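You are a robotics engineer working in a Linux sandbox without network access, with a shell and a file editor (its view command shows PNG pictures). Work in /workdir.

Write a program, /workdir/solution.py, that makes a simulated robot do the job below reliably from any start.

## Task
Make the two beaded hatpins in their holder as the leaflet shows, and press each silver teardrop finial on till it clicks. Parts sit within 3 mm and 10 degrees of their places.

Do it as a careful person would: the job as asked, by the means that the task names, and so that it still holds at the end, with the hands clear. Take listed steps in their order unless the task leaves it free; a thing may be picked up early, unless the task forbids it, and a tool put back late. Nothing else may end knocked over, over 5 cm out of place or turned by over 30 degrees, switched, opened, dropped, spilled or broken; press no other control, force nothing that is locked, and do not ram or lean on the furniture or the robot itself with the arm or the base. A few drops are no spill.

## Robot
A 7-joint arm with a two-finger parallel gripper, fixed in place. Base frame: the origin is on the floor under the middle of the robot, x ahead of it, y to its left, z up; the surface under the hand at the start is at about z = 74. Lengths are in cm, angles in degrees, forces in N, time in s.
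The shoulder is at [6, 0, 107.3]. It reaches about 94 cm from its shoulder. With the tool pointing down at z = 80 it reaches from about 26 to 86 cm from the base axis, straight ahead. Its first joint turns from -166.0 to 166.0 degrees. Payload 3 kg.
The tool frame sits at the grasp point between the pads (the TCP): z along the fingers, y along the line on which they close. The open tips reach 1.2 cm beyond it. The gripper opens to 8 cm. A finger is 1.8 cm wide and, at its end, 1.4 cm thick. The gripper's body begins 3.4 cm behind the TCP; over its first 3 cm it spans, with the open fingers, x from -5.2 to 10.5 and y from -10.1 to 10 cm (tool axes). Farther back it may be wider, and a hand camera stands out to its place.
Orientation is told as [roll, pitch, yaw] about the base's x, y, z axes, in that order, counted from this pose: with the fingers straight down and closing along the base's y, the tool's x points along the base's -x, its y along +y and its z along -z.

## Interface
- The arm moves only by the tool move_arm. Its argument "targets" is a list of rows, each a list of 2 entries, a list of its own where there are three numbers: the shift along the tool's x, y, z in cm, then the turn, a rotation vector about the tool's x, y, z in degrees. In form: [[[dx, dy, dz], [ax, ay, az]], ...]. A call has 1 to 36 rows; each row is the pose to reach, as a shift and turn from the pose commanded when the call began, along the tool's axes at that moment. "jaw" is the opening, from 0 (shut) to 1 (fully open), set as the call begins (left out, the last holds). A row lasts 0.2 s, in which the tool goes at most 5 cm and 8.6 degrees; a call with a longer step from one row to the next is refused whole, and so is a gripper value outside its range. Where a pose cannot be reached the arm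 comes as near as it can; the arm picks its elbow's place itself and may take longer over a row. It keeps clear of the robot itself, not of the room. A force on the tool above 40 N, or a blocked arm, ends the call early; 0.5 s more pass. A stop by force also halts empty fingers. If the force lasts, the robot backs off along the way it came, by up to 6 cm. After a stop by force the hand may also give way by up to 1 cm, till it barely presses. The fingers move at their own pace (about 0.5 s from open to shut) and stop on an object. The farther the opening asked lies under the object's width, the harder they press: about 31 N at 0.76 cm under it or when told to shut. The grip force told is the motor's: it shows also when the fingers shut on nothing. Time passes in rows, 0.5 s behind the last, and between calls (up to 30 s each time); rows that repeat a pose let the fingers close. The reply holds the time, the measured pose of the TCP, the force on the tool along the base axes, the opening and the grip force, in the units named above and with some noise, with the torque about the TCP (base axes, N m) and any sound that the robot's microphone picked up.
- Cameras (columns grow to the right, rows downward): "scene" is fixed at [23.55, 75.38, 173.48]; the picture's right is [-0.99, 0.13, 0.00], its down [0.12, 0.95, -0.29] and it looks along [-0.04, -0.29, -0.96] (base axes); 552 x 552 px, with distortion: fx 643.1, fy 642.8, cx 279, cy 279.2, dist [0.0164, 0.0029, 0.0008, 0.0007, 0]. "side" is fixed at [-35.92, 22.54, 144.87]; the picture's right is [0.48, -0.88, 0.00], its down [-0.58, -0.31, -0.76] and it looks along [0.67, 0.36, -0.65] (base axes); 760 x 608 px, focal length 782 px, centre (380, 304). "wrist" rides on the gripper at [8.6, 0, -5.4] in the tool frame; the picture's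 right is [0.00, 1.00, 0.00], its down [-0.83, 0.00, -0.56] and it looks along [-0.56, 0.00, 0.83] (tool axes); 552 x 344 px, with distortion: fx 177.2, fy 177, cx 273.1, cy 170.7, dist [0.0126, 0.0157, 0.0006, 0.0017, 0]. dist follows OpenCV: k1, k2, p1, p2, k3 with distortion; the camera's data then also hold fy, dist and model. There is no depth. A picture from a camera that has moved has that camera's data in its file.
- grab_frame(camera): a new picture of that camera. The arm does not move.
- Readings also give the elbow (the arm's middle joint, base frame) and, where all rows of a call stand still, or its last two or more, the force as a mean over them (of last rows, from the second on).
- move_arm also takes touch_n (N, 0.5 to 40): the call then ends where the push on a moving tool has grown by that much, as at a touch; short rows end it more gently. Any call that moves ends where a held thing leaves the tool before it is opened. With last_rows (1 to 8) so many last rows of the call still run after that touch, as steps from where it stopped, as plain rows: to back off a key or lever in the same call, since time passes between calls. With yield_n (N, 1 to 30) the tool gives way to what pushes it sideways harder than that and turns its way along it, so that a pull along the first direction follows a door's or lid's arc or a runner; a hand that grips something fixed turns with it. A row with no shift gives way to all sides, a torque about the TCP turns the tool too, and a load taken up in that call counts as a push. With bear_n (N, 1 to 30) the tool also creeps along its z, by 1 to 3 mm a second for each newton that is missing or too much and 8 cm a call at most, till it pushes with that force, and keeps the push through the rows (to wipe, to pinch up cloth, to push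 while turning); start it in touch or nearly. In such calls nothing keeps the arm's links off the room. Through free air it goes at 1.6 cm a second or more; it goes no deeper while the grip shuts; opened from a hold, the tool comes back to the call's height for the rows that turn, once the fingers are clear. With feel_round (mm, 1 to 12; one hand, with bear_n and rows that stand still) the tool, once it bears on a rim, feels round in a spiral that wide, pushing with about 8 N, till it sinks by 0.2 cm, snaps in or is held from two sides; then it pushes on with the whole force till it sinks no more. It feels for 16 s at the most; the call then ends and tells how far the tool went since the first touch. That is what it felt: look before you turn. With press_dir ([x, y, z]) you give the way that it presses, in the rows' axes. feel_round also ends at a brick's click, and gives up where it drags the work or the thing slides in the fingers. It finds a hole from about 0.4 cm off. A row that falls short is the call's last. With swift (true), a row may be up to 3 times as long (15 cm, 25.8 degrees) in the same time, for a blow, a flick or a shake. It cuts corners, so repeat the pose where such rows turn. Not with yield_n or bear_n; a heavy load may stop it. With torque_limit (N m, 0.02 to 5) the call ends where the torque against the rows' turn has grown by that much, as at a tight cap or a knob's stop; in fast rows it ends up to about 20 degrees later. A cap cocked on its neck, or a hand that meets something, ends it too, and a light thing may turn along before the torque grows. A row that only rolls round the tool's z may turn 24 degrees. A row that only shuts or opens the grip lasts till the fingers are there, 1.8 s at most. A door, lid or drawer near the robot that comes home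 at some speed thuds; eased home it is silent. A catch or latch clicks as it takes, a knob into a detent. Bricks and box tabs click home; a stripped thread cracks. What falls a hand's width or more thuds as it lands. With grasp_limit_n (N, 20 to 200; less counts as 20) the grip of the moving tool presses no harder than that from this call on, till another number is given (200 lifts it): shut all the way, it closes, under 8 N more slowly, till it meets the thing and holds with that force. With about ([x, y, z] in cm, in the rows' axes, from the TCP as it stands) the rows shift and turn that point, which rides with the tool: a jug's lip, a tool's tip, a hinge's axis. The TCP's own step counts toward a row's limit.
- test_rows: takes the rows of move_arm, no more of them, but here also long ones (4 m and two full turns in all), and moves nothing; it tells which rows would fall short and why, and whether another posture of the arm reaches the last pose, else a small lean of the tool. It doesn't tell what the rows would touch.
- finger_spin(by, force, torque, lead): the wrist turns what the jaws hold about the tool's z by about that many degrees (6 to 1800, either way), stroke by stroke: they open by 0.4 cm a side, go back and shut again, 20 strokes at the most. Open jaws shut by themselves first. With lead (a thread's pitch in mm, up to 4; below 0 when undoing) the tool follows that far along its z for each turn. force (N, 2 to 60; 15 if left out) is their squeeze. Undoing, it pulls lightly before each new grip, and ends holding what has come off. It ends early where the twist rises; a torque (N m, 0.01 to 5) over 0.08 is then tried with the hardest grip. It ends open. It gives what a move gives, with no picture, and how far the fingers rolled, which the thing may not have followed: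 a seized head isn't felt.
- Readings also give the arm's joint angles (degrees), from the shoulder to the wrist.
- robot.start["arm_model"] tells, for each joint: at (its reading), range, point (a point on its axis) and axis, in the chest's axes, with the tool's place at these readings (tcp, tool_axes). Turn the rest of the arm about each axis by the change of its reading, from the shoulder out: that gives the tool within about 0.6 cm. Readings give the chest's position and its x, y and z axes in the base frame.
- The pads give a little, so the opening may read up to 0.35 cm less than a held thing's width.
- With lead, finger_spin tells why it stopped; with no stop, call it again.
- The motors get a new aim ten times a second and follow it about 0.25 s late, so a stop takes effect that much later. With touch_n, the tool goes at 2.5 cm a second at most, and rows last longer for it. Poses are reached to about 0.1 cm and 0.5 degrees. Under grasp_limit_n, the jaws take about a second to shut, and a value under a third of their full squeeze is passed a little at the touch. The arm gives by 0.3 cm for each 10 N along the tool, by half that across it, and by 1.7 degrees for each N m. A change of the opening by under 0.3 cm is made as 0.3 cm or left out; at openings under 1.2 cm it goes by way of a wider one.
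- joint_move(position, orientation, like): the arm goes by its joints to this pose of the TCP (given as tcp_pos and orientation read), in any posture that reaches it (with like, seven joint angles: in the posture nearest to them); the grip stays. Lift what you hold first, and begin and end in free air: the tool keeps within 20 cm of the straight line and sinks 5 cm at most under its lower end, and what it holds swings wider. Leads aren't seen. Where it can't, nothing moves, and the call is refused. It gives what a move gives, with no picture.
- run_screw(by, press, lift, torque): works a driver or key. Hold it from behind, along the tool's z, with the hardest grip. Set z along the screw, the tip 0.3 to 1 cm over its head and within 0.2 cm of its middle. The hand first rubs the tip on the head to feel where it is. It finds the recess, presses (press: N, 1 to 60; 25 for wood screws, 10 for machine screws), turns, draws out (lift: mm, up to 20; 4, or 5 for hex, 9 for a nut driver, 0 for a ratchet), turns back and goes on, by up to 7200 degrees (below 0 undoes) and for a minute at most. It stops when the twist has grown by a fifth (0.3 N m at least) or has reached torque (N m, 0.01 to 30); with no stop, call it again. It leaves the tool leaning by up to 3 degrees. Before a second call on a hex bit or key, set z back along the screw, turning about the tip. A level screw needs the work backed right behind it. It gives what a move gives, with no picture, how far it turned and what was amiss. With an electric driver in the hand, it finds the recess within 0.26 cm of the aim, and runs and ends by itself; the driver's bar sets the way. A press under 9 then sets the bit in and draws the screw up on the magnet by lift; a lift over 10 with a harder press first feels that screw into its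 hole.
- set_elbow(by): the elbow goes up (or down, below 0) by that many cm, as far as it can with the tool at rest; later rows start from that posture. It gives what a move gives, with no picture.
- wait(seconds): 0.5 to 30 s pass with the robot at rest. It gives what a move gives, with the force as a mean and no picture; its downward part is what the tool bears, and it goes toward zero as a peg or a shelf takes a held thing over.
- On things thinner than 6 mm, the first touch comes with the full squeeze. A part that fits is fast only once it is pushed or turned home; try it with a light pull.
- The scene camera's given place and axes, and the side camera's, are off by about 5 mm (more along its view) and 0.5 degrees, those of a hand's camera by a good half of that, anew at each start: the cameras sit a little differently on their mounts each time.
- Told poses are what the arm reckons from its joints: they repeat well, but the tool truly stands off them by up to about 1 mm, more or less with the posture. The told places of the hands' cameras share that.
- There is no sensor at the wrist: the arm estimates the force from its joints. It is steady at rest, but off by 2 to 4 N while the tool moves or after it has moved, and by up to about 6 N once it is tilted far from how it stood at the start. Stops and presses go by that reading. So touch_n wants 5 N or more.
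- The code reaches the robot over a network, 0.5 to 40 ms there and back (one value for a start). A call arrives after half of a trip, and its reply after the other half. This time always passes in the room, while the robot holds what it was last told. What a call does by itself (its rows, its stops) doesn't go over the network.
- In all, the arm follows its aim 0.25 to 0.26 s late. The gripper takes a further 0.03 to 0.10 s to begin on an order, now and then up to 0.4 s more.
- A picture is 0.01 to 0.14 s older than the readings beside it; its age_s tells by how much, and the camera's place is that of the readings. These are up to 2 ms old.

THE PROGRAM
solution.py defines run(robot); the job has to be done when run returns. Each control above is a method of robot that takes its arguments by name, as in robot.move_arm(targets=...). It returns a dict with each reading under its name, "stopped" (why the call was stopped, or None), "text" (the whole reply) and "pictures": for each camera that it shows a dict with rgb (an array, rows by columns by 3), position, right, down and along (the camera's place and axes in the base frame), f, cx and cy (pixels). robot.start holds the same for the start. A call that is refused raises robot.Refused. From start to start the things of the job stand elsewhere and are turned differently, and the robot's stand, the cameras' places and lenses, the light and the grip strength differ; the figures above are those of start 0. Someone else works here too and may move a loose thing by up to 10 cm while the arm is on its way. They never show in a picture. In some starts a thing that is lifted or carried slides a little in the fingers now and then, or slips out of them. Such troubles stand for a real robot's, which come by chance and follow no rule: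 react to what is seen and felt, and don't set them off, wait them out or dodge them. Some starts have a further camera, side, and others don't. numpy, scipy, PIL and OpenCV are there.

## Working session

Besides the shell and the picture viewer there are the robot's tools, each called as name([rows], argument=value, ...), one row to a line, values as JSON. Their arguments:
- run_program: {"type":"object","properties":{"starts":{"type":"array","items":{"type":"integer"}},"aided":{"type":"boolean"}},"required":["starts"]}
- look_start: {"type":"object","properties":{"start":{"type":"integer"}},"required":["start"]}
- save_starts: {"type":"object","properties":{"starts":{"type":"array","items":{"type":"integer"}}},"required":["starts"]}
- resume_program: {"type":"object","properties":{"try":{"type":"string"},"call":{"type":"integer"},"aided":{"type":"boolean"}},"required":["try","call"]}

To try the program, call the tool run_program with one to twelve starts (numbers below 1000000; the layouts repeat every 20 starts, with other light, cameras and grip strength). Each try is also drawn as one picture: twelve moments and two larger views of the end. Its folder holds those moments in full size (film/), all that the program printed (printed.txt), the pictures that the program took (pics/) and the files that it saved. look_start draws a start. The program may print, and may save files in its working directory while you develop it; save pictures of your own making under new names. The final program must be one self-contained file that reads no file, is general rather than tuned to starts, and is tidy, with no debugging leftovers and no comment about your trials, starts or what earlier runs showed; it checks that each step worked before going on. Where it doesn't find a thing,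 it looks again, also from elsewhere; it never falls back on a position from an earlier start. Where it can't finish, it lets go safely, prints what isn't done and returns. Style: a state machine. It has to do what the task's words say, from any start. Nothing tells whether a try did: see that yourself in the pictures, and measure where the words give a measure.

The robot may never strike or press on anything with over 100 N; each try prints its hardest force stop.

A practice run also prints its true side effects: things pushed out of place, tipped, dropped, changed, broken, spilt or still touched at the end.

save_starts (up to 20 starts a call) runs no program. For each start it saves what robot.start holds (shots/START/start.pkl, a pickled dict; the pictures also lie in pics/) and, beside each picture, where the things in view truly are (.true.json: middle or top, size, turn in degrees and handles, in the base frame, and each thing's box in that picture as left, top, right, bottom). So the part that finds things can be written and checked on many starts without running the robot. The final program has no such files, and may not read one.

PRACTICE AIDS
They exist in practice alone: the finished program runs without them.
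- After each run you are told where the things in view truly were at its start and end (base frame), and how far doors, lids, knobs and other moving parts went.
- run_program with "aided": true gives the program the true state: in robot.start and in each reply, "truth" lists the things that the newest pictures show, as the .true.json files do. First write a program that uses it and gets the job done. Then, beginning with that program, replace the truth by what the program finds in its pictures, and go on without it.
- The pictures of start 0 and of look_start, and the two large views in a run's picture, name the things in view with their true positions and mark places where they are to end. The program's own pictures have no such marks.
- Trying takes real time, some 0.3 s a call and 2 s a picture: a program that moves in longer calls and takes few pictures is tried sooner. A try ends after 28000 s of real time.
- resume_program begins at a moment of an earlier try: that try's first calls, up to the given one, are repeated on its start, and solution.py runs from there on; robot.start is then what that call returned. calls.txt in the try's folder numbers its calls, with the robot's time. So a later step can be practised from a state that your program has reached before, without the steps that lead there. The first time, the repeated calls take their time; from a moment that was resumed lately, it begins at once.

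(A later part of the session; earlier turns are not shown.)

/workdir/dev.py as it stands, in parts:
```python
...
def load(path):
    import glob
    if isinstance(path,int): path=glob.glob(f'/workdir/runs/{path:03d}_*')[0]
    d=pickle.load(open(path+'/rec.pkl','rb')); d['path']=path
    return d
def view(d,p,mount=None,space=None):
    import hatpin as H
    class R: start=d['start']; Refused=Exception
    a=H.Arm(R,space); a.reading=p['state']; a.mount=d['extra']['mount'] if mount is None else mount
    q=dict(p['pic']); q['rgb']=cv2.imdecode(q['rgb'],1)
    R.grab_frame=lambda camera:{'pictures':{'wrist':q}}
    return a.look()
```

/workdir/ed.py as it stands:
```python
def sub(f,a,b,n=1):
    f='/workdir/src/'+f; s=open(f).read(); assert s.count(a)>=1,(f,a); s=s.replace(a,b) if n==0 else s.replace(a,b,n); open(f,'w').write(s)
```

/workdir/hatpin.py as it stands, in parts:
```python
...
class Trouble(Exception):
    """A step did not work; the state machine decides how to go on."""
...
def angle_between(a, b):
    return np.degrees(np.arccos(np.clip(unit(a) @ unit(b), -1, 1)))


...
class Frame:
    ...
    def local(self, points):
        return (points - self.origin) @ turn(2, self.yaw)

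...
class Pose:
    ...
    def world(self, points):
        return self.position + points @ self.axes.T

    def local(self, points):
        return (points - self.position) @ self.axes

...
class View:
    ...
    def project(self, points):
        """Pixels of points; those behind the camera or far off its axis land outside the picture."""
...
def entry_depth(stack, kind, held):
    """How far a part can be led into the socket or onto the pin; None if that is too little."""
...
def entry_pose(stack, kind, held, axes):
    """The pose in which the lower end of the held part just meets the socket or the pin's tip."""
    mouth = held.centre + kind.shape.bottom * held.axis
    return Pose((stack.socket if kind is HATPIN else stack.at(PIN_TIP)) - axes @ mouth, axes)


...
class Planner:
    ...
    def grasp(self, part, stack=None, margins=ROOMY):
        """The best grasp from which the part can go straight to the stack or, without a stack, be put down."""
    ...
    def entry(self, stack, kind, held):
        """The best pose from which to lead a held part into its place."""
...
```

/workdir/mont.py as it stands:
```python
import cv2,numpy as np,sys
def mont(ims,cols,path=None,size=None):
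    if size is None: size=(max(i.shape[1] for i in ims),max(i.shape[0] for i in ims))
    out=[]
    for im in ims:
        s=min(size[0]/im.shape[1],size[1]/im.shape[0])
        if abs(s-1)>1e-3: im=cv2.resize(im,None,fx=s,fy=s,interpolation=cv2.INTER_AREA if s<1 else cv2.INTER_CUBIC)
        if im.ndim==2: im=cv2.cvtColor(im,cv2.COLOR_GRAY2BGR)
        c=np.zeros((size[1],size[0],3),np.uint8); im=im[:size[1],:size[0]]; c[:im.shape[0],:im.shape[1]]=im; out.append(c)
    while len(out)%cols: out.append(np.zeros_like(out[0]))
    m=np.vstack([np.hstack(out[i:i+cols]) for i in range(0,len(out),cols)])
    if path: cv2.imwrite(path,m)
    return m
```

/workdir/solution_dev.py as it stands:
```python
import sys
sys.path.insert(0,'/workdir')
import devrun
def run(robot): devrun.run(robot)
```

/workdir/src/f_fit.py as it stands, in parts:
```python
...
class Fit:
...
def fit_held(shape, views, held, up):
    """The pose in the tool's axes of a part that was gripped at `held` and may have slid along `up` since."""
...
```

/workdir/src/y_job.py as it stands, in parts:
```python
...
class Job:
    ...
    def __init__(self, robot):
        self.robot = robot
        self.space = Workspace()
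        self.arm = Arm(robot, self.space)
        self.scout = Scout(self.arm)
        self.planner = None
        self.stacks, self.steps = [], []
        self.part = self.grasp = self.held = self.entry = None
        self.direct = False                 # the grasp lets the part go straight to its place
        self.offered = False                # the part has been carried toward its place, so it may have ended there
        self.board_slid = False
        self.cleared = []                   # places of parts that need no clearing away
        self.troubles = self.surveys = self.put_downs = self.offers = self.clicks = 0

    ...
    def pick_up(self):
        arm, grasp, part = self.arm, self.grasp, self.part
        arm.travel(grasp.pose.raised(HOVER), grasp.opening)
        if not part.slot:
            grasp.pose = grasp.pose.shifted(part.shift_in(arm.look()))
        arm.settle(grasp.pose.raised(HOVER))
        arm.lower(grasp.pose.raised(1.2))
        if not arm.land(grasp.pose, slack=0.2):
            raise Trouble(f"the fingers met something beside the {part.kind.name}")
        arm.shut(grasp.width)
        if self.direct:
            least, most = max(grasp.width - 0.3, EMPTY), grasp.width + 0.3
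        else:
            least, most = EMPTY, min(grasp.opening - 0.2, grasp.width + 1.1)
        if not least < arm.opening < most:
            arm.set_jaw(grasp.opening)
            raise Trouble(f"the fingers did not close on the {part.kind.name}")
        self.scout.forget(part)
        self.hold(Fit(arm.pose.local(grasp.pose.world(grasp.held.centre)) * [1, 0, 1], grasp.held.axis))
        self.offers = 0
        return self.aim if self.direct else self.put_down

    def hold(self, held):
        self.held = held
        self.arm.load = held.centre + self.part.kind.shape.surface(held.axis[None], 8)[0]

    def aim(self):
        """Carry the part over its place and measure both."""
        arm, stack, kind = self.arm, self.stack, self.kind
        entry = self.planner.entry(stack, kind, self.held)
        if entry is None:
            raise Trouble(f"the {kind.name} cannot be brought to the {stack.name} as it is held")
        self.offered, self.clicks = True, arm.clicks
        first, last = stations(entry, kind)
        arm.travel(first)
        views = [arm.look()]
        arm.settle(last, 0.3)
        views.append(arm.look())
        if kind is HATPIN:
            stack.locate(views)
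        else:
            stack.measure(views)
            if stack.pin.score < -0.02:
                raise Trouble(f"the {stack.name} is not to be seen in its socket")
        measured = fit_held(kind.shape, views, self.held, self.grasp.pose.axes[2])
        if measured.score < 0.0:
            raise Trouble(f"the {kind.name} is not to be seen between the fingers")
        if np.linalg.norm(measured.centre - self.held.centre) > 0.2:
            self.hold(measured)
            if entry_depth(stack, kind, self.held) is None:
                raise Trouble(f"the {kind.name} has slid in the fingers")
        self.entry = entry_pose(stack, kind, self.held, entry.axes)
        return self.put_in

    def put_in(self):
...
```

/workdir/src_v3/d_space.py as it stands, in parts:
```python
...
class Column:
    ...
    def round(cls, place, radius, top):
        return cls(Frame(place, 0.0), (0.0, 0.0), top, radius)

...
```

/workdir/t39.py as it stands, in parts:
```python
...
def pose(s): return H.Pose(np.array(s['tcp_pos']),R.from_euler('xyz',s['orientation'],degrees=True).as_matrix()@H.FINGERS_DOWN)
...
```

```bash
cd /workdir; cp -r src src_v9; cat > e1.py <<'E'
from ed import sub
sub('y_job.py','''        measured = fit_held(kind.shape, views, self.held, self.grasp.pose.axes[2])
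        if measured.score < 0.0:
            raise Trouble(f"the {kind.name} is not to be seen between the fingers")
        if np.linalg.norm(measured.centre - self.held.centre) > 0.2:
            self.hold(measured)
            if entry_depth(stack, kind, self.held) is None:
                raise Trouble(f"the {kind.name} has slid in the fingers")
        self.entry = entry_pose(stack, kind, self.held, entry.axes)
        return self.put_in
''','''        self.measure_held(views)
        self.entry = entry_pose(stack, kind, self.held, entry.axes)
        return self.put_in

    def measure_held(self, views):
        """Find whether the part has slid in the fingers.

        It slides downward, before or after the hand has turned, and the camera hardly tells the two apart:
        the likelier is taken first, and the other after an offer that missed.
        """
        kind = self.kind
        fits = [fit_held(kind.shape, views, self.gripped, pose.axes[2]) for pose in (self.grasp.pose, self.arm.pose)]
        scores = [fit.score for fit in fits]
        shifts = [np.linalg.norm(fit.centre - self.held.centre) for fit in fits]
        if max(scores) < 0.0:
            raise Trouble(f"the {kind.name} is not to be seen between the fingers")
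        choice = np.argmax(shifts if self.offers else scores)
        if shifts[choice] > 0.2:
            self.hold(fits[choice])
            if entry_depth(self.stack, kind, self.held) is None:
                raise Trouble(f"the {kind.name} has slid in the fingers")
''')
sub('y_job.py','''        self.hold(Fit(arm.pose.local(grasp.pose.world(grasp.held.centre)) * [1, 0, 1], grasp.held.axis))
''','''        self.gripped = Fit(arm.pose.local(grasp.pose.world(grasp.held.centre)) * [1, 0, 1], grasp.held.axis)
        self.hold(self.gripped)
''')
sub('y_job.py','''        self.part = self.grasp = self.held = self.entry = None
''','''        self.part = self.grasp = self.entry = None
        self.gripped = self.held = None     # the part in the tool's axes: as it was gripped, and as it is now
''')
sub('f_fit.py','''        return 0.04 * np.linalg.norm(centres - held.centre, axis=-1) \\
            + 0.25 / shape.swing * angle_between(axes, held.axis)
''','''        shifts = centres - held.centre
        return 0.04 * np.linalg.norm(shifts, axis=-1) + 0.1 * np.clip(shifts @ up - 0.15, 0, 0.3) \\
            + 0.25 / shape.swing * angle_between(axes, held.axis)
''')
E
python3 e1.py; ./build.sh
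cat > t41.py <<'E'
# real cases: what the old and the new rule would do on first offers that in fact went in
import glob,dev,numpy as np,hatpin as H,collections
K={k.name:k for k in H.SMALL_KINDS+[H.HATPIN]}
n=0; rows=[]
for path in sorted(glob.glob('runs/0[34]*/rec.pkl')):
    d=dev.load(path[:-8]); ev=d['extra']['ev']
    for i,e in enumerate(ev):
        if e['state']!='aim' or 'trouble' in e or e['entry'] is None or ev[i-1]['state']!='pick_up': continue
        ups=e['grasp']['pose']['axes'][2],e['entry']['axes'][2]
        views=[dev.view(d,p) for p in d['pics'] if p['tag']==i][-2:]
        g=ev[i-1]['held']; g=H.Fit(g['centre'],g['axis']); shape=K[e['kind']].shape
        fits=[H.fit_held(shape,views,g,up) for up in ups]; c=int(np.argmax([f.score for f in fits])); n+=1
        sh=fits[c].centre-g.centre; old=e['held']['centre']-g.centre
        rows.append(max(f.score for f in fits))
        if np.linalg.norm(sh)>.2 or np.linalg.norm(old)>.01:
            print(path[5:-8],e['kind'],'turn %.0f'%H.angle_between(*ups),'pick',c,sh.round(2),'axis %.0f'%H.angle_between(fits[c].axis,g.axis),'old',old.round(2),[round(f.score,3) for f in fits],'next',ev[i+2]['state'])
print(n,np.percentile(rows,[0,1,10,50]))
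E
time python3 t41.py; python3 t40.py
```

```text
034_start104 silver finial turn 90 pick 1 [-0.26  0.1   0.  ] axis 4 old [0. 0. 0.] [0.097, 0.103] next verify
034_start131 silver finial turn 90 pick 1 [-0.19  0.02 -0.05] axis 4 old [ 0.08  0.02 -0.3 ] [0.112, 0.143] next aim
043_start104 gold fluted bead turn 0 pick 0 [0.   0.04 0.21] axis 4 old [0.   0.04 0.21] [0.543, 0.543] next aim
043_start104 silver finial turn 87 pick 0 [-0.02  0.04  0.27] axis 3 old [-0.02  0.04  0.27] [0.168, 0.164] next aim
043_start131 silver finial turn 90 pick 1 [-0.14 -0.02 -0.04] axis 10 old [ 0.08  0.   -0.29] [0.113, 0.133] next aim
044_start320 hatpin turn 2 pick 0 [-0.02 -0.06  0.21] axis 0 old [-0.02 -0.06  0.21] [0.109, 0.109] next verify
343 [0.07559886 0.10467851 0.16054892 0.4169744 ]
('finial', np.False_) 59
  true H1: right pick 0.90; margin [-0.008  0.     0.017  0.029] err right [0.08 0.13 0.31] err wrong [0.53 0.58]
  true H2: right pick 0.78; margin [-0.027 -0.012  0.016  0.029] err right [0.07 0.14 0.2 ] err wrong [0.56 0.63]
('finial', np.True_) 10
  true H1: right pick 1.00; margin [9.064 9.079 9.114 9.144] err right [0.07 0.13 0.19] err wrong [0.56 0.66]
  true H2: right pick 1.00; margin [9.06  9.084 9.109 9.14 ] err right [0.09 0.17 0.26] err wrong [0.43 0.47]
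('pearl', np.False_) 9
  true H1: right pick 0.33; margin [-0.044 -0.043 -0.004  0.039] err right [0.1  0.14 0.15] err wrong [0.46 0.53]
  true H2: right pick 0.56; margin [-0.055 -0.043  0.02   0.075] err right [0.1  0.12 0.12] err wrong [0.65 0.69]
('bead', np.False_) 4
  true H1: right pick 1.00; margin [0.01  0.02  0.048 0.063] err right [0.01 0.07 0.09] err wrong [0.4  0.43]
  true H2: right pick 0.25; margin [-0.023 -0.023 -0.018 -0.002] err right [0.01 0.08 0.11] err wrong [0.44 0.45]
real	0m39.996s
user	0m39.715s
sys	0m0.973s
```

```bash
cd /workdir; cp solution_dev.py solution.py; awk 'length>120' hatpin.py | wc -l
```

```text
0
```

run_program(starts=[406,131,104,401], aided=true)

```text
start 406: the program ran to its end; ended at 902 s after 576 calls; force stops 0; side effects: none; picture: runs/051_start406/film.png
truly, at the start (base frame, cm): hatpin middle [42.9, 63.5, 80.8], turned 89.0 degrees; fluted bead middle [19.9, 67.3, 74.4], turned -14.0 degrees; faceted bead middle [12.7, 42.6, 75.0], turned -160.0 degrees; glass pearl middle [46.4, 41.9, 74.7], turned -124.0 degrees; barrel bead middle [-0.5, 53.4, 74.8], turned 64.0 degrees; hatpin middle [48.5, 63.4, 80.8], turned 89.0 degrees; barrel bead middle [28.2, 48.9, 74.8], turned 67.0 degrees; fluted bead middle [35.3, 66.6, 74.4], turned -168.0 degrees; faceted bead middle [6.2, 45.3, 75.0], turned 74.0 degrees; glass pearl middle [29.8, 42.1, 74.7], turned 143.0 degrees; teardrop finial middle [33.9, 44.3, 74.6], turned 35.0 degrees; teardrop finial middle [61.1, 48.4, 74.6], turned -52.0 degrees; hatpin holder middle [29.5, 58.5, 76.8], turned 0.0 degrees; pin board middle [45.8, 60.0, 75.8], turned -1.0 degrees; bead board middle [9.5, 57.0, 74.6], turned 0.0 degrees; hatpin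 leaflet middle [32.3, 80.5, 87.3], turned 0.0 degrees
truly, at the end (base frame, cm): hatpin middle [25.9, 58.5, 81.4], turned 136.0 degrees; fluted bead middle [25.9, 58.6, 80.9], turned -27.0 degrees; faceted bead middle [25.9, 58.4, 82.4], turned -150.0 degrees; glass pearl middle [25.8, 58.5, 84.1], turned -90.0 degrees; barrel bead middle [25.8, 58.5, 85.6], turned 157.0 degrees; hatpin middle [33.1, 58.5, 81.4], turned 156.0 degrees; barrel bead middle [33.1, 58.5, 81.3], turned 81.0 degrees; fluted bead middle [33.1, 58.5, 82.5], turned -178.0 degrees; faceted bead middle [33.0, 58.4, 84.0], turned 73.0 degrees; glass pearl middle [33.1, 58.5, 85.7], turned 154.0 degrees; teardrop finial middle [33.1, 58.5, 87.4], turned -50.0 degrees; teardrop finial middle [25.9, 58.5, 87.4], turned -79.0 degrees; hatpin holder middle [29.5, 58.5, 76.8], turned 0.0 degrees; hatpin leaflet middle [32.3, 80.5, 87.3], turned 0.0 degrees; pin board middle [45.7, 60.1, 75.8], turned -1.0 degrees; bead board middle [9.5, 57.0, 74.6], turned 0.0 degrees
Trouble: the part slipped out of the fingers.
Trouble: the gold fluted bead is not in its place on the left hatpin.
Both hatpins are made, and both finials have clicked.
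cpu 59 pics 143

start 131: the program ran to its end; ended at 950 s after 600 calls; force stops 0; side effects: none; picture: runs/051_start131/film.png
truly, at the start (base frame, cm): hatpin middle [42.8, 69.7, 80.8], turned 92.0 degrees; fluted bead middle [17.5, 64.0, 74.7], turned -98.0 degrees; faceted bead middle [7.2, 49.4, 75.0], turned 179.0 degrees; glass pearl middle [27.6, 60.6, 74.7], turned 20.0 degrees; barrel bead middle [13.2, 50.7, 74.8], turned 6.0 degrees; hatpin middle [48.4, 69.9, 80.8], turned 92.0 degrees; barrel bead middle [35.4, 49.8, 74.8], turned 20.0 degrees; fluted bead middle [25.9, 49.4, 74.4], turned 9.0 degrees; faceted bead middle [35.1, 57.4, 75.0], turned 106.0 degrees; glass pearl middle [26.6, 76.0, 74.7], turned 82.0 degrees; teardrop finial middle [56.4, 62.1, 74.6], turned 164.0 degrees; teardrop finial middle [40.8, 57.1, 74.5], turned -110.0 degrees; casket lid middle [-19.5, 59.0, 75.3], turned 0.0 degrees; acorn nut middle [-7.3, 57.1, 75.7], turned 90.0 degrees; acorn nut middle [-3.7, 54.0, 75.7], turned 90.0 degrees; acorn nut middle [-7.3, 63.3, 75.7], turned 90.0 degrees
truly, at the end (base frame, cm): hatpin middle [25.9, 68.5, 81.4], turned 125.0 degrees; fluted bead middle [33.0, 68.5, 82.5], turned -11.0 degrees; faceted bead middle [25.8, 68.5, 82.4], turned 177.0 degrees; glass pearl middle [33.1, 68.5, 85.7], turned 21.0 degrees; barrel bead middle [25.8, 68.5, 85.6], turned 17.0 degrees; hatpin middle [33.1, 68.5, 81.4], turned 147.0 degrees; barrel bead middle [33.1, 68.5, 81.3], turned 52.0 degrees; fluted bead middle [25.9, 68.5, 80.9], turned 29.0 degrees; faceted bead middle [33.1, 68.5, 84.0], turned 126.0 degrees; glass pearl middle [25.9, 68.5, 84.1], turned 82.0 degrees; teardrop finial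 middle [25.9, 68.5, 87.4], turned -81.0 degrees; teardrop finial middle [33.1, 68.5, 87.4], turned 142.0 degrees; hatpin holder middle [29.5, 68.5, 76.8], turned 0.0 degrees; hatpin leaflet middle [31.0, 89.3, 87.3], turned 3.0 degrees; pin board middle [45.7, 66.5, 75.8], turned 3.0 degrees; bead board middle [9.6, 67.7, 74.6], turned -3.0 degrees
Trouble: the purple faceted bead has gone from its place.
Both hatpins are made, and both finials have clicked.
cpu 67 pics 144

start 104: the program ran to its end; ended at 1043 s after 638 calls; force stops 0; side effects: none; picture: runs/051_start104/film.png
truly, at the start (base frame, cm): hatpin middle [73.8, 23.8, 80.8], turned 47.0 degrees; fluted bead middle [53.2, 40.6, 74.4], turned 87.0 degrees; faceted bead middle [59.6, 40.1, 75.0], turned 40.0 degrees; glass pearl middle [48.4, 30.0, 74.7], turned 7.0 degrees; barrel bead middle [48.9, 21.4, 74.8], turned 42.0 degrees; hatpin middle [77.9, 19.9, 80.8], turned 47.0 degrees; barrel bead middle [36.4, 41.8, 75.6], turned -107.0 degrees; fluted bead middle [41.2, 41.9, 75.2], turned 25.0 degrees; faceted bead middle [50.4, 53.1, 75.0], turned -23.0 degrees; glass pearl middle [57.7, 43.7, 74.7], turned 62.0 degrees; teardrop finial middle [49.7, 44.7, 75.4], turned -143.0 degrees; teardrop finial middle [58.5, 17.8, 74.6], turned -166.0 degrees; hatpin holder middle [58.7, 31.1, 76.8], turned -45.0 degrees; bead board middle [41.7, 44.6, 74.6], turned -50.0 degrees; pin board middle [73.6, 19.3, 75.8], turned -43.0 degrees; spare green bead middle [38.1, 48.1, 75.8], turned 40.0 degrees
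truly, at the end (base frame, cm): hatpin middle [56.1, 33.6, 81.4], turned 83.0 degrees; fluted bead middle [61.2, 28.5, 82.5], turned -24.0 degrees; faceted bead middle [56.1, 33.7, 82.4], turned 55.0 degrees; glass pearl middle [61.3, 28.5, 85.7], turned 64.0 degrees; barrel bead middle [56.1, 33.6, 85.6], turned 58.0 degrees; hatpin middle [61.2, 28.5, 81.4], turned 121.0 degrees; barrel bead middle [61.2, 28.5, 81.3], turned -177.0 degrees; fluted bead middle [56.2, 33.7, 80.9], turned 20.0 degrees; faceted bead middle [61.2, 28.5, 84.0], turned -22.0 degrees; glass pearl middle [56.1, 33.7, 84.1], turned 68.0 degrees; teardrop finial middle [61.2, 28.5, 87.4], turned -95.0 degrees; teardrop finial middle [56.1, 33.6, 87.4], turned 174.0 degrees; hatpin holder middle [58.7, 31.1, 76.8], turned -45.0 degrees; hatpin leaflet middle [74.7, 46.8, 87.3], turned -45.0 degrees; pin board middle [73.4, 19.3, 75.8], turned -42.0 degrees; bead board middle [41.7, 44.6, 74.6], turned -50.0 degrees
Trouble: the part slipped out of the fingers.
Trouble: the hatpin is not in its place on the left hatpin.
Trouble: the fingers cannot get at the hatpin.
Both hatpins are made, and both finials have clicked.
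cpu 118 pics 163

start 401: the program ran to its end; ended at 965 s after 584 calls; force stops 0; side effects: none; picture: runs/051_start401/film.png
truly, at the start (base frame, cm): hatpin middle [47.3, 57.6, 80.8], turned 99.0 degrees; fluted bead middle [28.6, 41.5, 74.4], turned -2.0 degrees; faceted bead middle [3.2, 70.8, 75.0], turned 65.0 degrees; glass pearl middle [23.8, 37.0, 74.7], turned -114.0 degrees; barrel bead middle [24.8, 62.1, 74.8], turned -67.0 degrees; hatpin middle [52.8, 58.5, 80.8], turned 99.0 degrees; barrel bead middle [35.9, 35.8, 74.8], turned 141.0 degrees; fluted bead middle [15.7, 37.3, 74.4], turned -177.0 degrees; faceted bead middle [41.6, 41.0, 75.0], turned -37.0 degrees; glass pearl middle [30.7, 61.9, 74.7], turned -136.0 degrees; teardrop finial middle [52.6, 48.0, 75.4], turned -173.0 degrees; teardrop finial middle [41.0, 59.5, 74.6], turned 14.0 degrees; acorn nut middle [-7.3, 48.3, 75.7], turned 90.0 degrees; acorn nut middle [-3.7, 45.2, 75.7], turned 90.0 degrees; acorn nut middle [-7.3, 42.1, 75.7], turned 90.0 degrees; bluebell charm middle [-5.5, 54.7, 75.4], turned 0.0 degrees
truly, at the end (base frame, cm): hatpin middle [25.9, 53.5, 81.4], turned 131.0 degrees; fluted bead middle [25.9, 53.4, 80.9], turned 27.0 degrees; faceted bead middle [26.0, 53.4, 82.4], turned 145.0 degrees; glass pearl middle [33.0, 53.5, 85.7], turned -83.0 degrees; barrel bead middle [25.9, 53.4, 85.6], turned -64.0 degrees; hatpin middle [33.1, 53.5, 81.4], turned 94.0 degrees; barrel bead middle [33.0, 53.4, 81.3], turned -177.0 degrees; fluted bead middle [33.1, 53.5, 82.5], turned -166.0 degrees; faceted bead middle [33.1, 53.5, 84.0], turned 5.0 degrees; glass pearl middle [26.0, 53.5, 84.1], turned -89.0 degrees; teardrop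 finial middle [33.1, 53.5, 87.4], turned -38.0 degrees; teardrop finial middle [25.9, 53.5, 87.4], turned 87.0 degrees; hatpin holder middle [29.5, 53.5, 76.8], turned 0.0 degrees; hatpin leaflet middle [29.6, 75.9, 87.3], turned 0.0 degrees; pin board middle [50.7, 54.6, 75.8], turned 10.0 degrees; bead board middle [9.5, 52.0, 74.6], turned 0.0 degrees
Both hatpins are made, and both finials have clicked.
cpu 74 pics 139
```

```bash
cd /workdir; cp hatpin_v9.py solution.py
```

```text
(no output)
```

```bash
cd /workdir; python3 an.py 051_start104 | head -50 | cut -c1-230; python3 t39.py | grep ^051; cat src/x_scout.py
```

```text
0 find_holder  n0 p1  
1 calibrate  n2 p8  
2 survey hatpin n25 p6  
3 clear hatpin n37 p3  
4 clear hatpin n43 p3  
5 clear hatpin n51 p0  
6 choose_part hatpin n51 p3 sc 0.22 ld inf lean 1/2 err [ 0.   -0.    0.05] y-0 t5 p6 g[-0.5   4.77]  
7 pick_up hatpin n61 p0 open 0.25 held [-0.49  0.    4.79] 
8 aim hatpin n68 p0  the part slipped out of the fingers
9 recover hatpin n69 p0  
10 verify hatpin n69 p2  the hatpin is not in its place on the left hatpin
11 recover hatpin n74 p0  
12 survey hatpin n74 p6  
13 clear hatpin n87 p0  
14 choose_part hatpin n87 p5  
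15 make_room hatpin n99 p0  the fingers cannot get at the hatpin
16 recover hatpin n99 p0  
17 survey hatpin n99 p6  
18 clear hatpin n112 p0  
19 choose_part hatpin n112 p3 sc 0.18 ld inf lean 2/4 err [-0.01 -0.    0.05] y-0 t5 p7 g[-0.58  4.76]  
20 pick_up hatpin n120 p0 open 0.25 held [-0.53  0.    4.84] 
21 aim hatpin n127 p2 meas [0. 0. 0.] a0.0,-0.0 true [ 0.01 -0.01 -0.  ] tl 1 pin -0.05 [ 0.14 -0.27] 
22 put_in hatpin n133 p1 84.92:1! 84.91:0 
23 verify hatpin n141 p2  
24 clear hatpin n147 p3  
25 clear hatpin n153 p3  
26 clear hatpin n161 p0  
27 choose_part hatpin n161 p3 sc 0.26 ld inf lean 3/3 err [0.04 0.08 0.05] y20 t0 p2 g[-0.14  4.8 ]  
28 pick_up hatpin n169 p0 open 0.25 held [-0.14  0.    4.8 ] 
29 aim hatpin n176 p2 meas [0. 0. 0.] a0.0,0.0 true [-0.    0.03 -0.04] tl 0 pin 0.00 [0. 0.] 
30 put_in hatpin n182 p1 84.85:1! 84.85:0 
31 verify hatpin n187 p2  
32 clear gold f n197 p0  
33 choose_part gold f n197 p3 sc 0.45 ld 0.27 lean 0/0 err [-0.01  0.01  0.05] y50 t0 p0 g[0.   0.85]  
34 pick_up gold f n205 p1 open 1.33 held [ 0.02 -0.    0.83] 
35 aim gold f n212 p2 meas [0. 0. 0.] a0.0,0.0 true [ 0.03 -0.01  0.17] tl 0 pin 0.41 [ 0.01 -0.07] 
36 put_in gold f n218 p1 85.74:2 85.74:2 
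37 verify gold f n223 p2  
38 clear teal b n232 p0  
39 choose_part teal b n232 p3 sc 0.48 ld 0.38 lean 0/0 err [0. 0. 0.] y120 t5 p5 g[0.   0.58]  
40 pick_up teal b n240 p1 open 1.3 held [-0.04  0.    0.62] 
41 aim teal b n247 p2 meas [0. 0. 0.] a0.0,0.0 true [ 0.02  0.01 -0.04] tl 0 pin 0.36 [-0.05 -0.18] 
42 put_in teal b n253 p1 88.45:1! 85.94:0 85.94:0 
43 verify teal b n260 p2  
44 clear red fa n270 p0  
45 choose_part red fa n270 p3 sc 0.51 ld 0.14 lean 0/0 err [0.04 0.   0.  ] y30 t15 p15 g[0.   0.51]  
46 pick_up red fa n278 p1 open 2.08 held [0.02 0.   0.49] 
47 aim red fa n285 p2 meas [0. 0. 0.] a0.0,0.0 true [0.03 0.02 0.03] tl 0 pin 0.39 [-0.06 -0.02] 
48 put_in red fa n291 p1 86.01:1 86.01:1 
49 verify red fa n299 p2  


# ---------------------------------------------------------------------------------------------- looking round

# Looks at the sockets: (shift along the holder, yaw from straight on, slant from straight down, tilt of the tool).
CALIBRATION_LOOKS = [(0, 0, 20, 0), (3, 0, 35, -5), (-3, 0, 0, 30), (0, 60, 5, 25), (0, 80, 30, 0),
                     (0, 0, 35, 15), (0, -60, 5, 25), (0, -80, 30, 0)]
# Where the camera stands for the survey, along the holder and toward the leaflet, and how that varies when repeated.
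SURVEY_PLACES = np.array([(0, -13), (-22, -13), (-22, 3), (0, 3), (22, 3), (22, -13)])
SURVEY_SHIFTS = np.array([(0, 0), (8, 4), (-8, 5), (11, -3), (-11, -3)])
SURVEY_HEIGHT = 25.0
# Looks at a part: (yaw from straight on, slant).  The later ones are for parts that remain in doubt.
CLOSE_LOOKS = [(0, 15), (-60, 35), (60, 35), (115, 30), (-105, 25), (180, 15), (25, 45), (-25, 0)]
PIN_LOOKS = [(0, 40), (-55, 40), (55, 40), (110, 35), (-100, 35)]
# Looks at a hatpin: yaw from straight on.
SIDE_LOOKS = (-25, 25, 0, 50, -50)
LEAST_CANDIDATE, LEAST_OBSTACLE, LEAST_PART, LEAST_EVIDENCE = 0.06, 0.15, 0.14, 0.11


class Scout:
    """Finds the holder, the fixtures and the loose parts, and keeps the workspace up to date."""

    def __init__(self, arm):
        self.arm, self.space = arm, arm.space
        self.holder = self.sockets = self.pin_board = self.cloth = None
        self.parts = []
        self.slots = [-1, 1]                # of the pin board that may hold a pin
        self.verdicts = []                  # (kind, place, credit): what close looks for such a part have shown

    def set_holder(self, sockets):
        """Take the holder's frame from its sockets: along it to the right, across it away from the robot."""
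        middle = sockets.mean(0)
        if np.cross(sockets[1] - sockets[0], middle)[2] < 0:
            sockets = sockets[::-1]
        table = self.space.table = middle[2] - HOLDER_BLOCK[2]
        self.sockets = sockets
        self.holder = Frame(np.append(middle[:2], table), bearing(sockets[1] - sockets[0]))
        self.space.things["holder"] = Column(self.holder, HOLDER_BLOCK, table + HOLDER_BLOCK[2])
        self.space.things["holder base"] = Column(self.holder, HOLDER_BASE, table + HOLDER_BASE[2])
        self.space.things["leaflet"] = Leaflet(Frame(self.holder.at(0, 10), self.holder.yaw), np.inf)

    def find_holder(self, pictures):
        """Look from high over what the fixed cameras hint at, then all round, until two pictures agree."""
        arm = self.arm
        sightings = [find_sockets(View(picture))[:3] for name, picture in pictures.items() if name != "wrist"]
        hints = [places.mean(0) for _, places in sorted(sum(sightings, []), key=lambda pair: -pair[0])[:2]]
        looks = [(bearing(hint) + swing, np.clip(np.hypot(*hint[:2]) - 4, 45, 66))
                 for hint in hints for swing in (0, -8, 8)]
        looks += [(bearing(arm.pose.position) + side * swing, radius)
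                  for swing in range(6, 120, 12) for side in (-1, 1) for radius in (52, 64)]
        detours = 2
        for yaw, radius in looks:
            pose = Pose(radius * heading(yaw) + (NOMINAL_TABLE + 29) * UP, attitude(yaw, 15))
            pose.joints = next(arm.kinematics.postures(pose), None)
            if pose.joints is None:
                continue
            view = arm.look_from(pose)
            if view is None and detours:
                detours -= 1
                with suppress(NoWay):
                    arm.come_round(pose)
                    view = arm.look_from(pose)
            pairs = find_sockets(view)[:3] if view else []
            for _, places in pairs:
                if any(min(np.abs(other - places).max(), np.abs(other[::-1] - places).max()) < 2.0
                       for earlier in sightings for _, other in earlier):
                    self.set_holder(places)
                    return
            sightings.append(pairs)
        raise Trouble("the holder was not found")

    def touch_holder(self):
        """Feel the height of the holder's top, between the sockets, with the shut fingertips."""
        arm, tilts = self.arm, np.array([10, 0, -10])
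        near = [Pose(self.holder.at(0, 0, HOLDER_BLOCK[2] + finger_drop(np.zeros(3), tilt) + 2),
                     attitude(self.holder.yaw + 90, tilt)) for tilt in tilts]
        chosen = arm.choose(*stacked(near), -0.2 * tilts, lambda i, pose: 0.0)
        if chosen is None:
            raise Trouble("the holder is out of reach")
        arm.travel(chosen[1], 0.0)
        touched = not arm.feel(chosen[1].raised(-4), slack=0.2)
        top = arm.pose.position[2] - finger_drop(np.zeros(3), tilts[chosen[0]])
        arm.withdraw()
        if not touched:
            raise Trouble("the holder's top is not where it seemed to be")
        self.set_holder(np.column_stack([self.sockets[:, :2], [top, top]]))

    def calibrate(self):
        """Find the wrist camera's mount and the exact places of the sockets."""
        holder = self.holder
        views = [self.arm.look_at(holder.at(along, 0, HOLDER_BLOCK[2]), holder.yaw + 90 + yaw, slant, 16, tilt)
                 for along, yaw, slant, tilt in CALIBRATION_LOOKS]
        views = [view for view in views if view]
        if len(views) < 4:
            raise Trouble("the holder cannot be looked at")
        pairs = find_sockets(views[0], self.space.table)
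        if pairs and np.linalg.norm(pairs[0][1].mean(0) - self.sockets.mean(0)) < 3:
            self.set_holder(pairs[0][1])
        mount, sockets, misfit = calibrate(views, self.sockets)
        if misfit > 0.1 or abs(np.linalg.norm(sockets[1] - sockets[0]) - 2 * SOCKET_OFFSET) > 0.2:
            raise Trouble("the pictures of the sockets do not agree")
        self.arm.mount = mount
        self.set_holder(sockets)

    def survey(self, repeat, pins_missing):
        """Chart the table anew.  When it is repeated, a pin that is still missing may lie anywhere."""
        self.space.floor = self.space.table + TALLEST_PART
        chart = self.chart_table(self.survey_views(repeat))
        self.find_parts(chart, SMALL_KINDS + [HATPIN] * (pins_missing and repeat > 0))

    def survey_views(self, repeat):
        views = []
        for along, across in SURVEY_PLACES + SURVEY_SHIFTS[repeat % len(SURVEY_SHIFTS)]:
            for share in (1.0, 0.8, 0.6):
                place = self.holder.at(along * share, across - 15 * (1 - share), 6)
                view = self.arm.look_at(place, self.holder.yaw + 90, 0, SURVEY_HEIGHT - 6, 20)
                if view:
                    views.append(view)
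                    break
        if len(views) < 3:
            raise Trouble("the table cannot be looked at")
        return views

    def chart_table(self, views):
        """Enter the leaflet, the boards and the clutter in the workspace."""
        space, table = self.space, self.space.table
        chart = Chart(self.holder, views, space)
        leaflet, bead_board = chart.find_leaflet(), chart.find_board(BEAD_BOARD)
        pin_board = chart.find_pin_board(bead_board)
        if pin_board is None:
            raise Trouble("the pin board was not found")
        if leaflet:
            space.things["leaflet"] = Leaflet(leaflet, LEAFLET_HALF_WIDTH + 1)
        if bead_board:
            space.things["bead board"] = Column(bead_board, BEAD_BOARD, table + BOARD_HEIGHT)
            space.things["pegs"] = Pegs(bead_board, table + PEG_HEIGHT)
        block = Frame(pin_board.at(0, PIN_BLOCK_OFFSET), pin_board.yaw)
        space.things["pin board"] = Column(pin_board, PIN_BOARD, table + BOARD_HEIGHT)
        space.things["pin block"] = Column(block, PIN_BLOCK, table + PIN_BLOCK[2])
        space.things["clutter"] = Clutter(chart, chart.find_clutter(), table + CLUTTER_HEIGHT)
        self.pin_board, self.cloth = pin_board, chart.cloth
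        return chart

    def find_parts(self, chart, kinds):
        for part in list(self.parts):
            self.forget(part)
        self.space.floor = self.space.table
        slots = {slot: self.pin_board.at(slot * PIN_SPACING / 2, PIN_BLOCK_OFFSET, COLLAR_STORED) for slot in (-1, 1)}
        parts = []
        for place in chart.find_places(np.vstack([self.sockets, *slots.values()])):
            views = [view for view, usable in zip(chart.views, chart.usable(place[None])) if usable[0]]
            parts += [Part.identify(views, place, kinds, self.space, self.cloth)] if views else []
        for part in sorted(parts, key=lambda part: -part.rating):
            if min(self.space.things[name].aside(part.fit.centre) for name in ("holder base", "pin block")) < 0.3:
                part.ratings = {kind: rating - 0.1 for kind, rating in part.ratings.items()}
            if part.rating > LEAST_CANDIDATE and self.space.gap(part.fit.centre, ["pegs"]) > 0.15:
                self.note(part)
        for slot in self.slots:
            self.note(Part({HATPIN: 0.4}, Fit(slots[slot], UP), slot))

    def note(self, part):
        """Enter a part, in the stead of any poorer sighting in the same place."""
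        column = part.column()
        for other in list(self.parts):
            if other.rating < part.rating and not other.slot and column.gap(other.fit.centre) < 0.3:
                self.forget(other)
        self.parts.append(part)
        if part.rating > LEAST_OBSTACLE:
            self.space.things[part] = column

    def forget(self, part):
        self.parts.remove(part)
        self.space.things.pop(part, None)

    def forget_pins(self):
        """Once both pins stand in the holder, none is left in the pin board or on the table."""
        self.slots = []
        for part in [part for part in self.parts if part.kind is HATPIN]:
            self.forget(part)

    def promise(self, part, kind):
        """How likely a sighting is a part of this kind."""
        rating = part.ratings.get(kind, -1.0)
        if rating < max(LEAST_CANDIDATE, part.rating - 0.2):
            return -np.inf
        return rating + sum(credit for other, place, credit in self.verdicts
                            if other is kind and np.linalg.norm(place - part.fit.centre) < 1.0)

    def find(self, kind):
        """A part of this kind, well measured."""
        for guess in sorted(self.parts, key=lambda part: -self.promise(part, kind))[:3]:
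            promise = self.promise(guess, kind)
            if promise == -np.inf or guess not in self.parts:
                continue
            part = self.inspect(guess, kind)
            if part and part.kind is kind:
                return part
            if promise > 2 * LEAST_PART and part is None:
                raise Trouble(f"the {kind.name} has gone from its place")
        raise Trouble(f"no {kind.name} is to be seen")

    def close_views(self, place, looks, distance=14):
        azimuth = bearing(place - self.arm.kinematics.shoulder)
        return filter(None, (self.arm.look_at(place, azimuth + yaw, slant, distance) for yaw, slant in looks))

    def sees_on(self, stack, kind):
        """Whether a part of this kind is uppermost on a hatpin; it is looked at from more sides while in doubt."""
        target, views, evidence = stack.at(stack.seat(kind) + 0.5), [], None
        looks = (self.arm.look_at(target, self.holder.yaw + 90 + yaw, 55, 13, -10) for yaw in SIDE_LOOKS)
        for view in filter(None, looks):
            views.append(view)
            evidence = stack.evidence(views, kind, self.cloth)
            if len(views) > 1 and abs(evidence - LEAST_EVIDENCE) > 0.06:
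                break
        if evidence is None:
            raise Trouble(f"the {stack.name} cannot be looked at")
        return evidence > LEAST_EVIDENCE

    def inspect(self, guess, kind):
        """Look closely at what may be a part of this kind; returns what it is, well measured, or None."""
        part = self.inspect_stored_pin(guess) if guess.slot else self.inspect_resting(guess, kind)
        self.verdicts.append((kind, guess.fit.centre, 0.1 if part and part.kind is kind else -0.2))
        self.forget(guess)
        if part:
            self.note(part)
        return part

    def inspect_stored_pin(self, guess):
        place = guess.fit.centre
        views = list(islice(self.close_views(place + 3 * UP, PIN_LOOKS, 12), 3))
        fit = fit_standing_pin(PIN, views, place, 0.35) if len(views) > 1 else None
        return replace(guess, fit=fit) if fit and fit.score > 0.0 else None

    def inspect_resting(self, guess, kind):
        place, views, part = guess.fit.centre, [], None
        source = self.close_views(place, CLOSE_LOOKS, 18 if kind is HATPIN else 14)
        for count in (3, 2):
            views += islice(source, count)
            if len(views) < 2:
                return None
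            part = Part.identify(views, place, set(SMALL_KINDS + [kind]), self.space, self.cloth)
            if part.rating < LEAST_CANDIDATE:
                return None
            part.fit = fit_resting(part.kind.shape, views, part.fit.centre, self.space, 0.5)
            if part.fit.score > 2 * LEAST_PART and part.fit.lead > 0.04:
                break
        return part if part.fit.score > LEAST_PART else None
```

View /workdir/runs/051_start104/film.png

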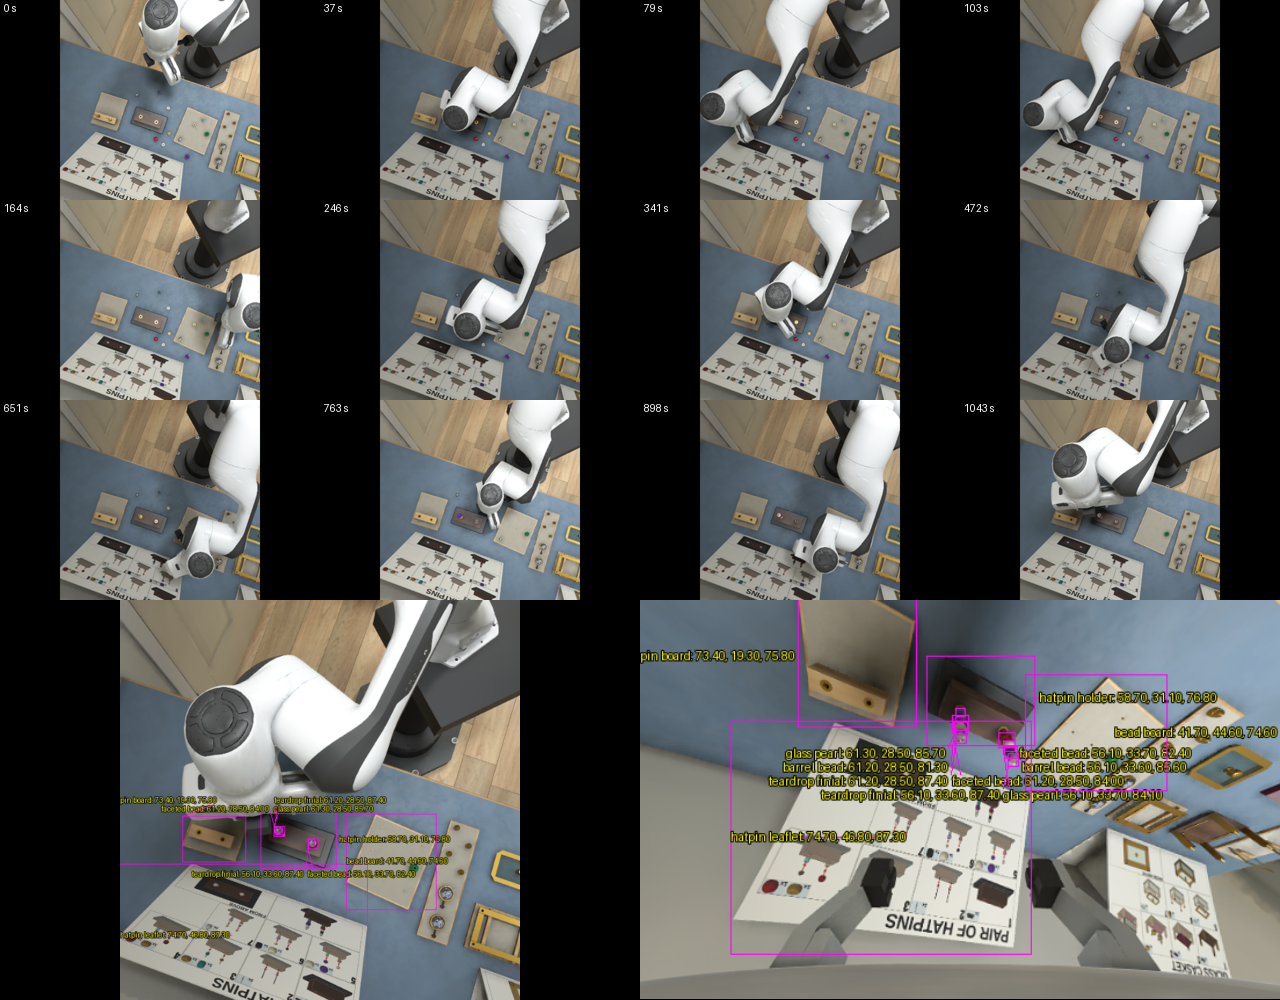

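```bash
cd /workdir; cat > t42.py <<'E'
import dev,numpy as np,cv2,hatpin as H
from mont import mont
d=dev.load('runs/051_start104'); ev=d['extra']['ev']
for i in 12,14,17: print(i,[(k,r,c.round(1).tolist()) for k,r,c in ev[i]['parts'] if k=='hatpin'])
f=ev[14]['part']['fit']; print(f)
ims=[]
for p in d['pics']:
    if p['tag']==14:
        v=dev.view(d,p); im=v.picture['rgb'][...,::-1].copy()
        for h in (H.PIN_FOOT,0,H.PIN_TIP): cv2.circle(im,tuple(int(x) for x in v.project(f['centre']+h*f['axis'])),5,(0,0,255),1)
        ims.append(im); print([(t['centre'],t['tilt']) for t in p['truth'] if t['name']=='hatpin'])
mont(ims,3,'v/m.png')
E
python3 t42.py
```

```text
12 [('hatpin', np.float64(0.59), [30.6, 46.7, 75.3]), ('hatpin', np.float64(0.21), [79.1, 24.0, 75.3]), ('hatpin', np.float64(0.07), [73.2, 28.3, 75.2]), ('hatpin', 0.4, [73.8, 23.7, 79.5]), ('hatpin', 0.4, [77.9, 19.8, 79.5])]
14 [('hatpin', np.float64(0.21), [79.1, 24.0, 75.3]), ('hatpin', np.float64(0.07), [73.2, 28.3, 75.2]), ('hatpin', 0.4, [73.8, 23.7, 79.5]), ('hatpin', 0.4, [77.9, 19.8, 79.5]), ('hatpin', np.float64(0.33), [31.0, 47.9, 74.5])]
17 [('hatpin', 0.4, [74.0, 23.8, 79.5]), ('hatpin', 0.4, [77.9, 19.8, 79.5])]
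{'centre': array([30.98643504, 47.90588405, 74.4863435 ]), 'axis': array([ 0.69474915,  0.71813959, -0.03998949]), 'score': 0.533704936504364, 'lead': 0.03666794300079346}
[([73.6, 23.7, 80.8], 4), ([77.9, 19.9, 80.8], 2)]
[([73.6, 23.7, 80.8], 4), ([77.9, 19.9, 80.8], 2)]
[([73.6, 23.7, 80.8], 4), ([77.9, 19.9, 80.8], 2)]
[([73.6, 23.7, 80.8], 4), ([77.9, 19.9, 80.8], 2)]
[([73.6, 23.7, 80.8], 4), ([77.9, 19.9, 80.8], 2)]
```

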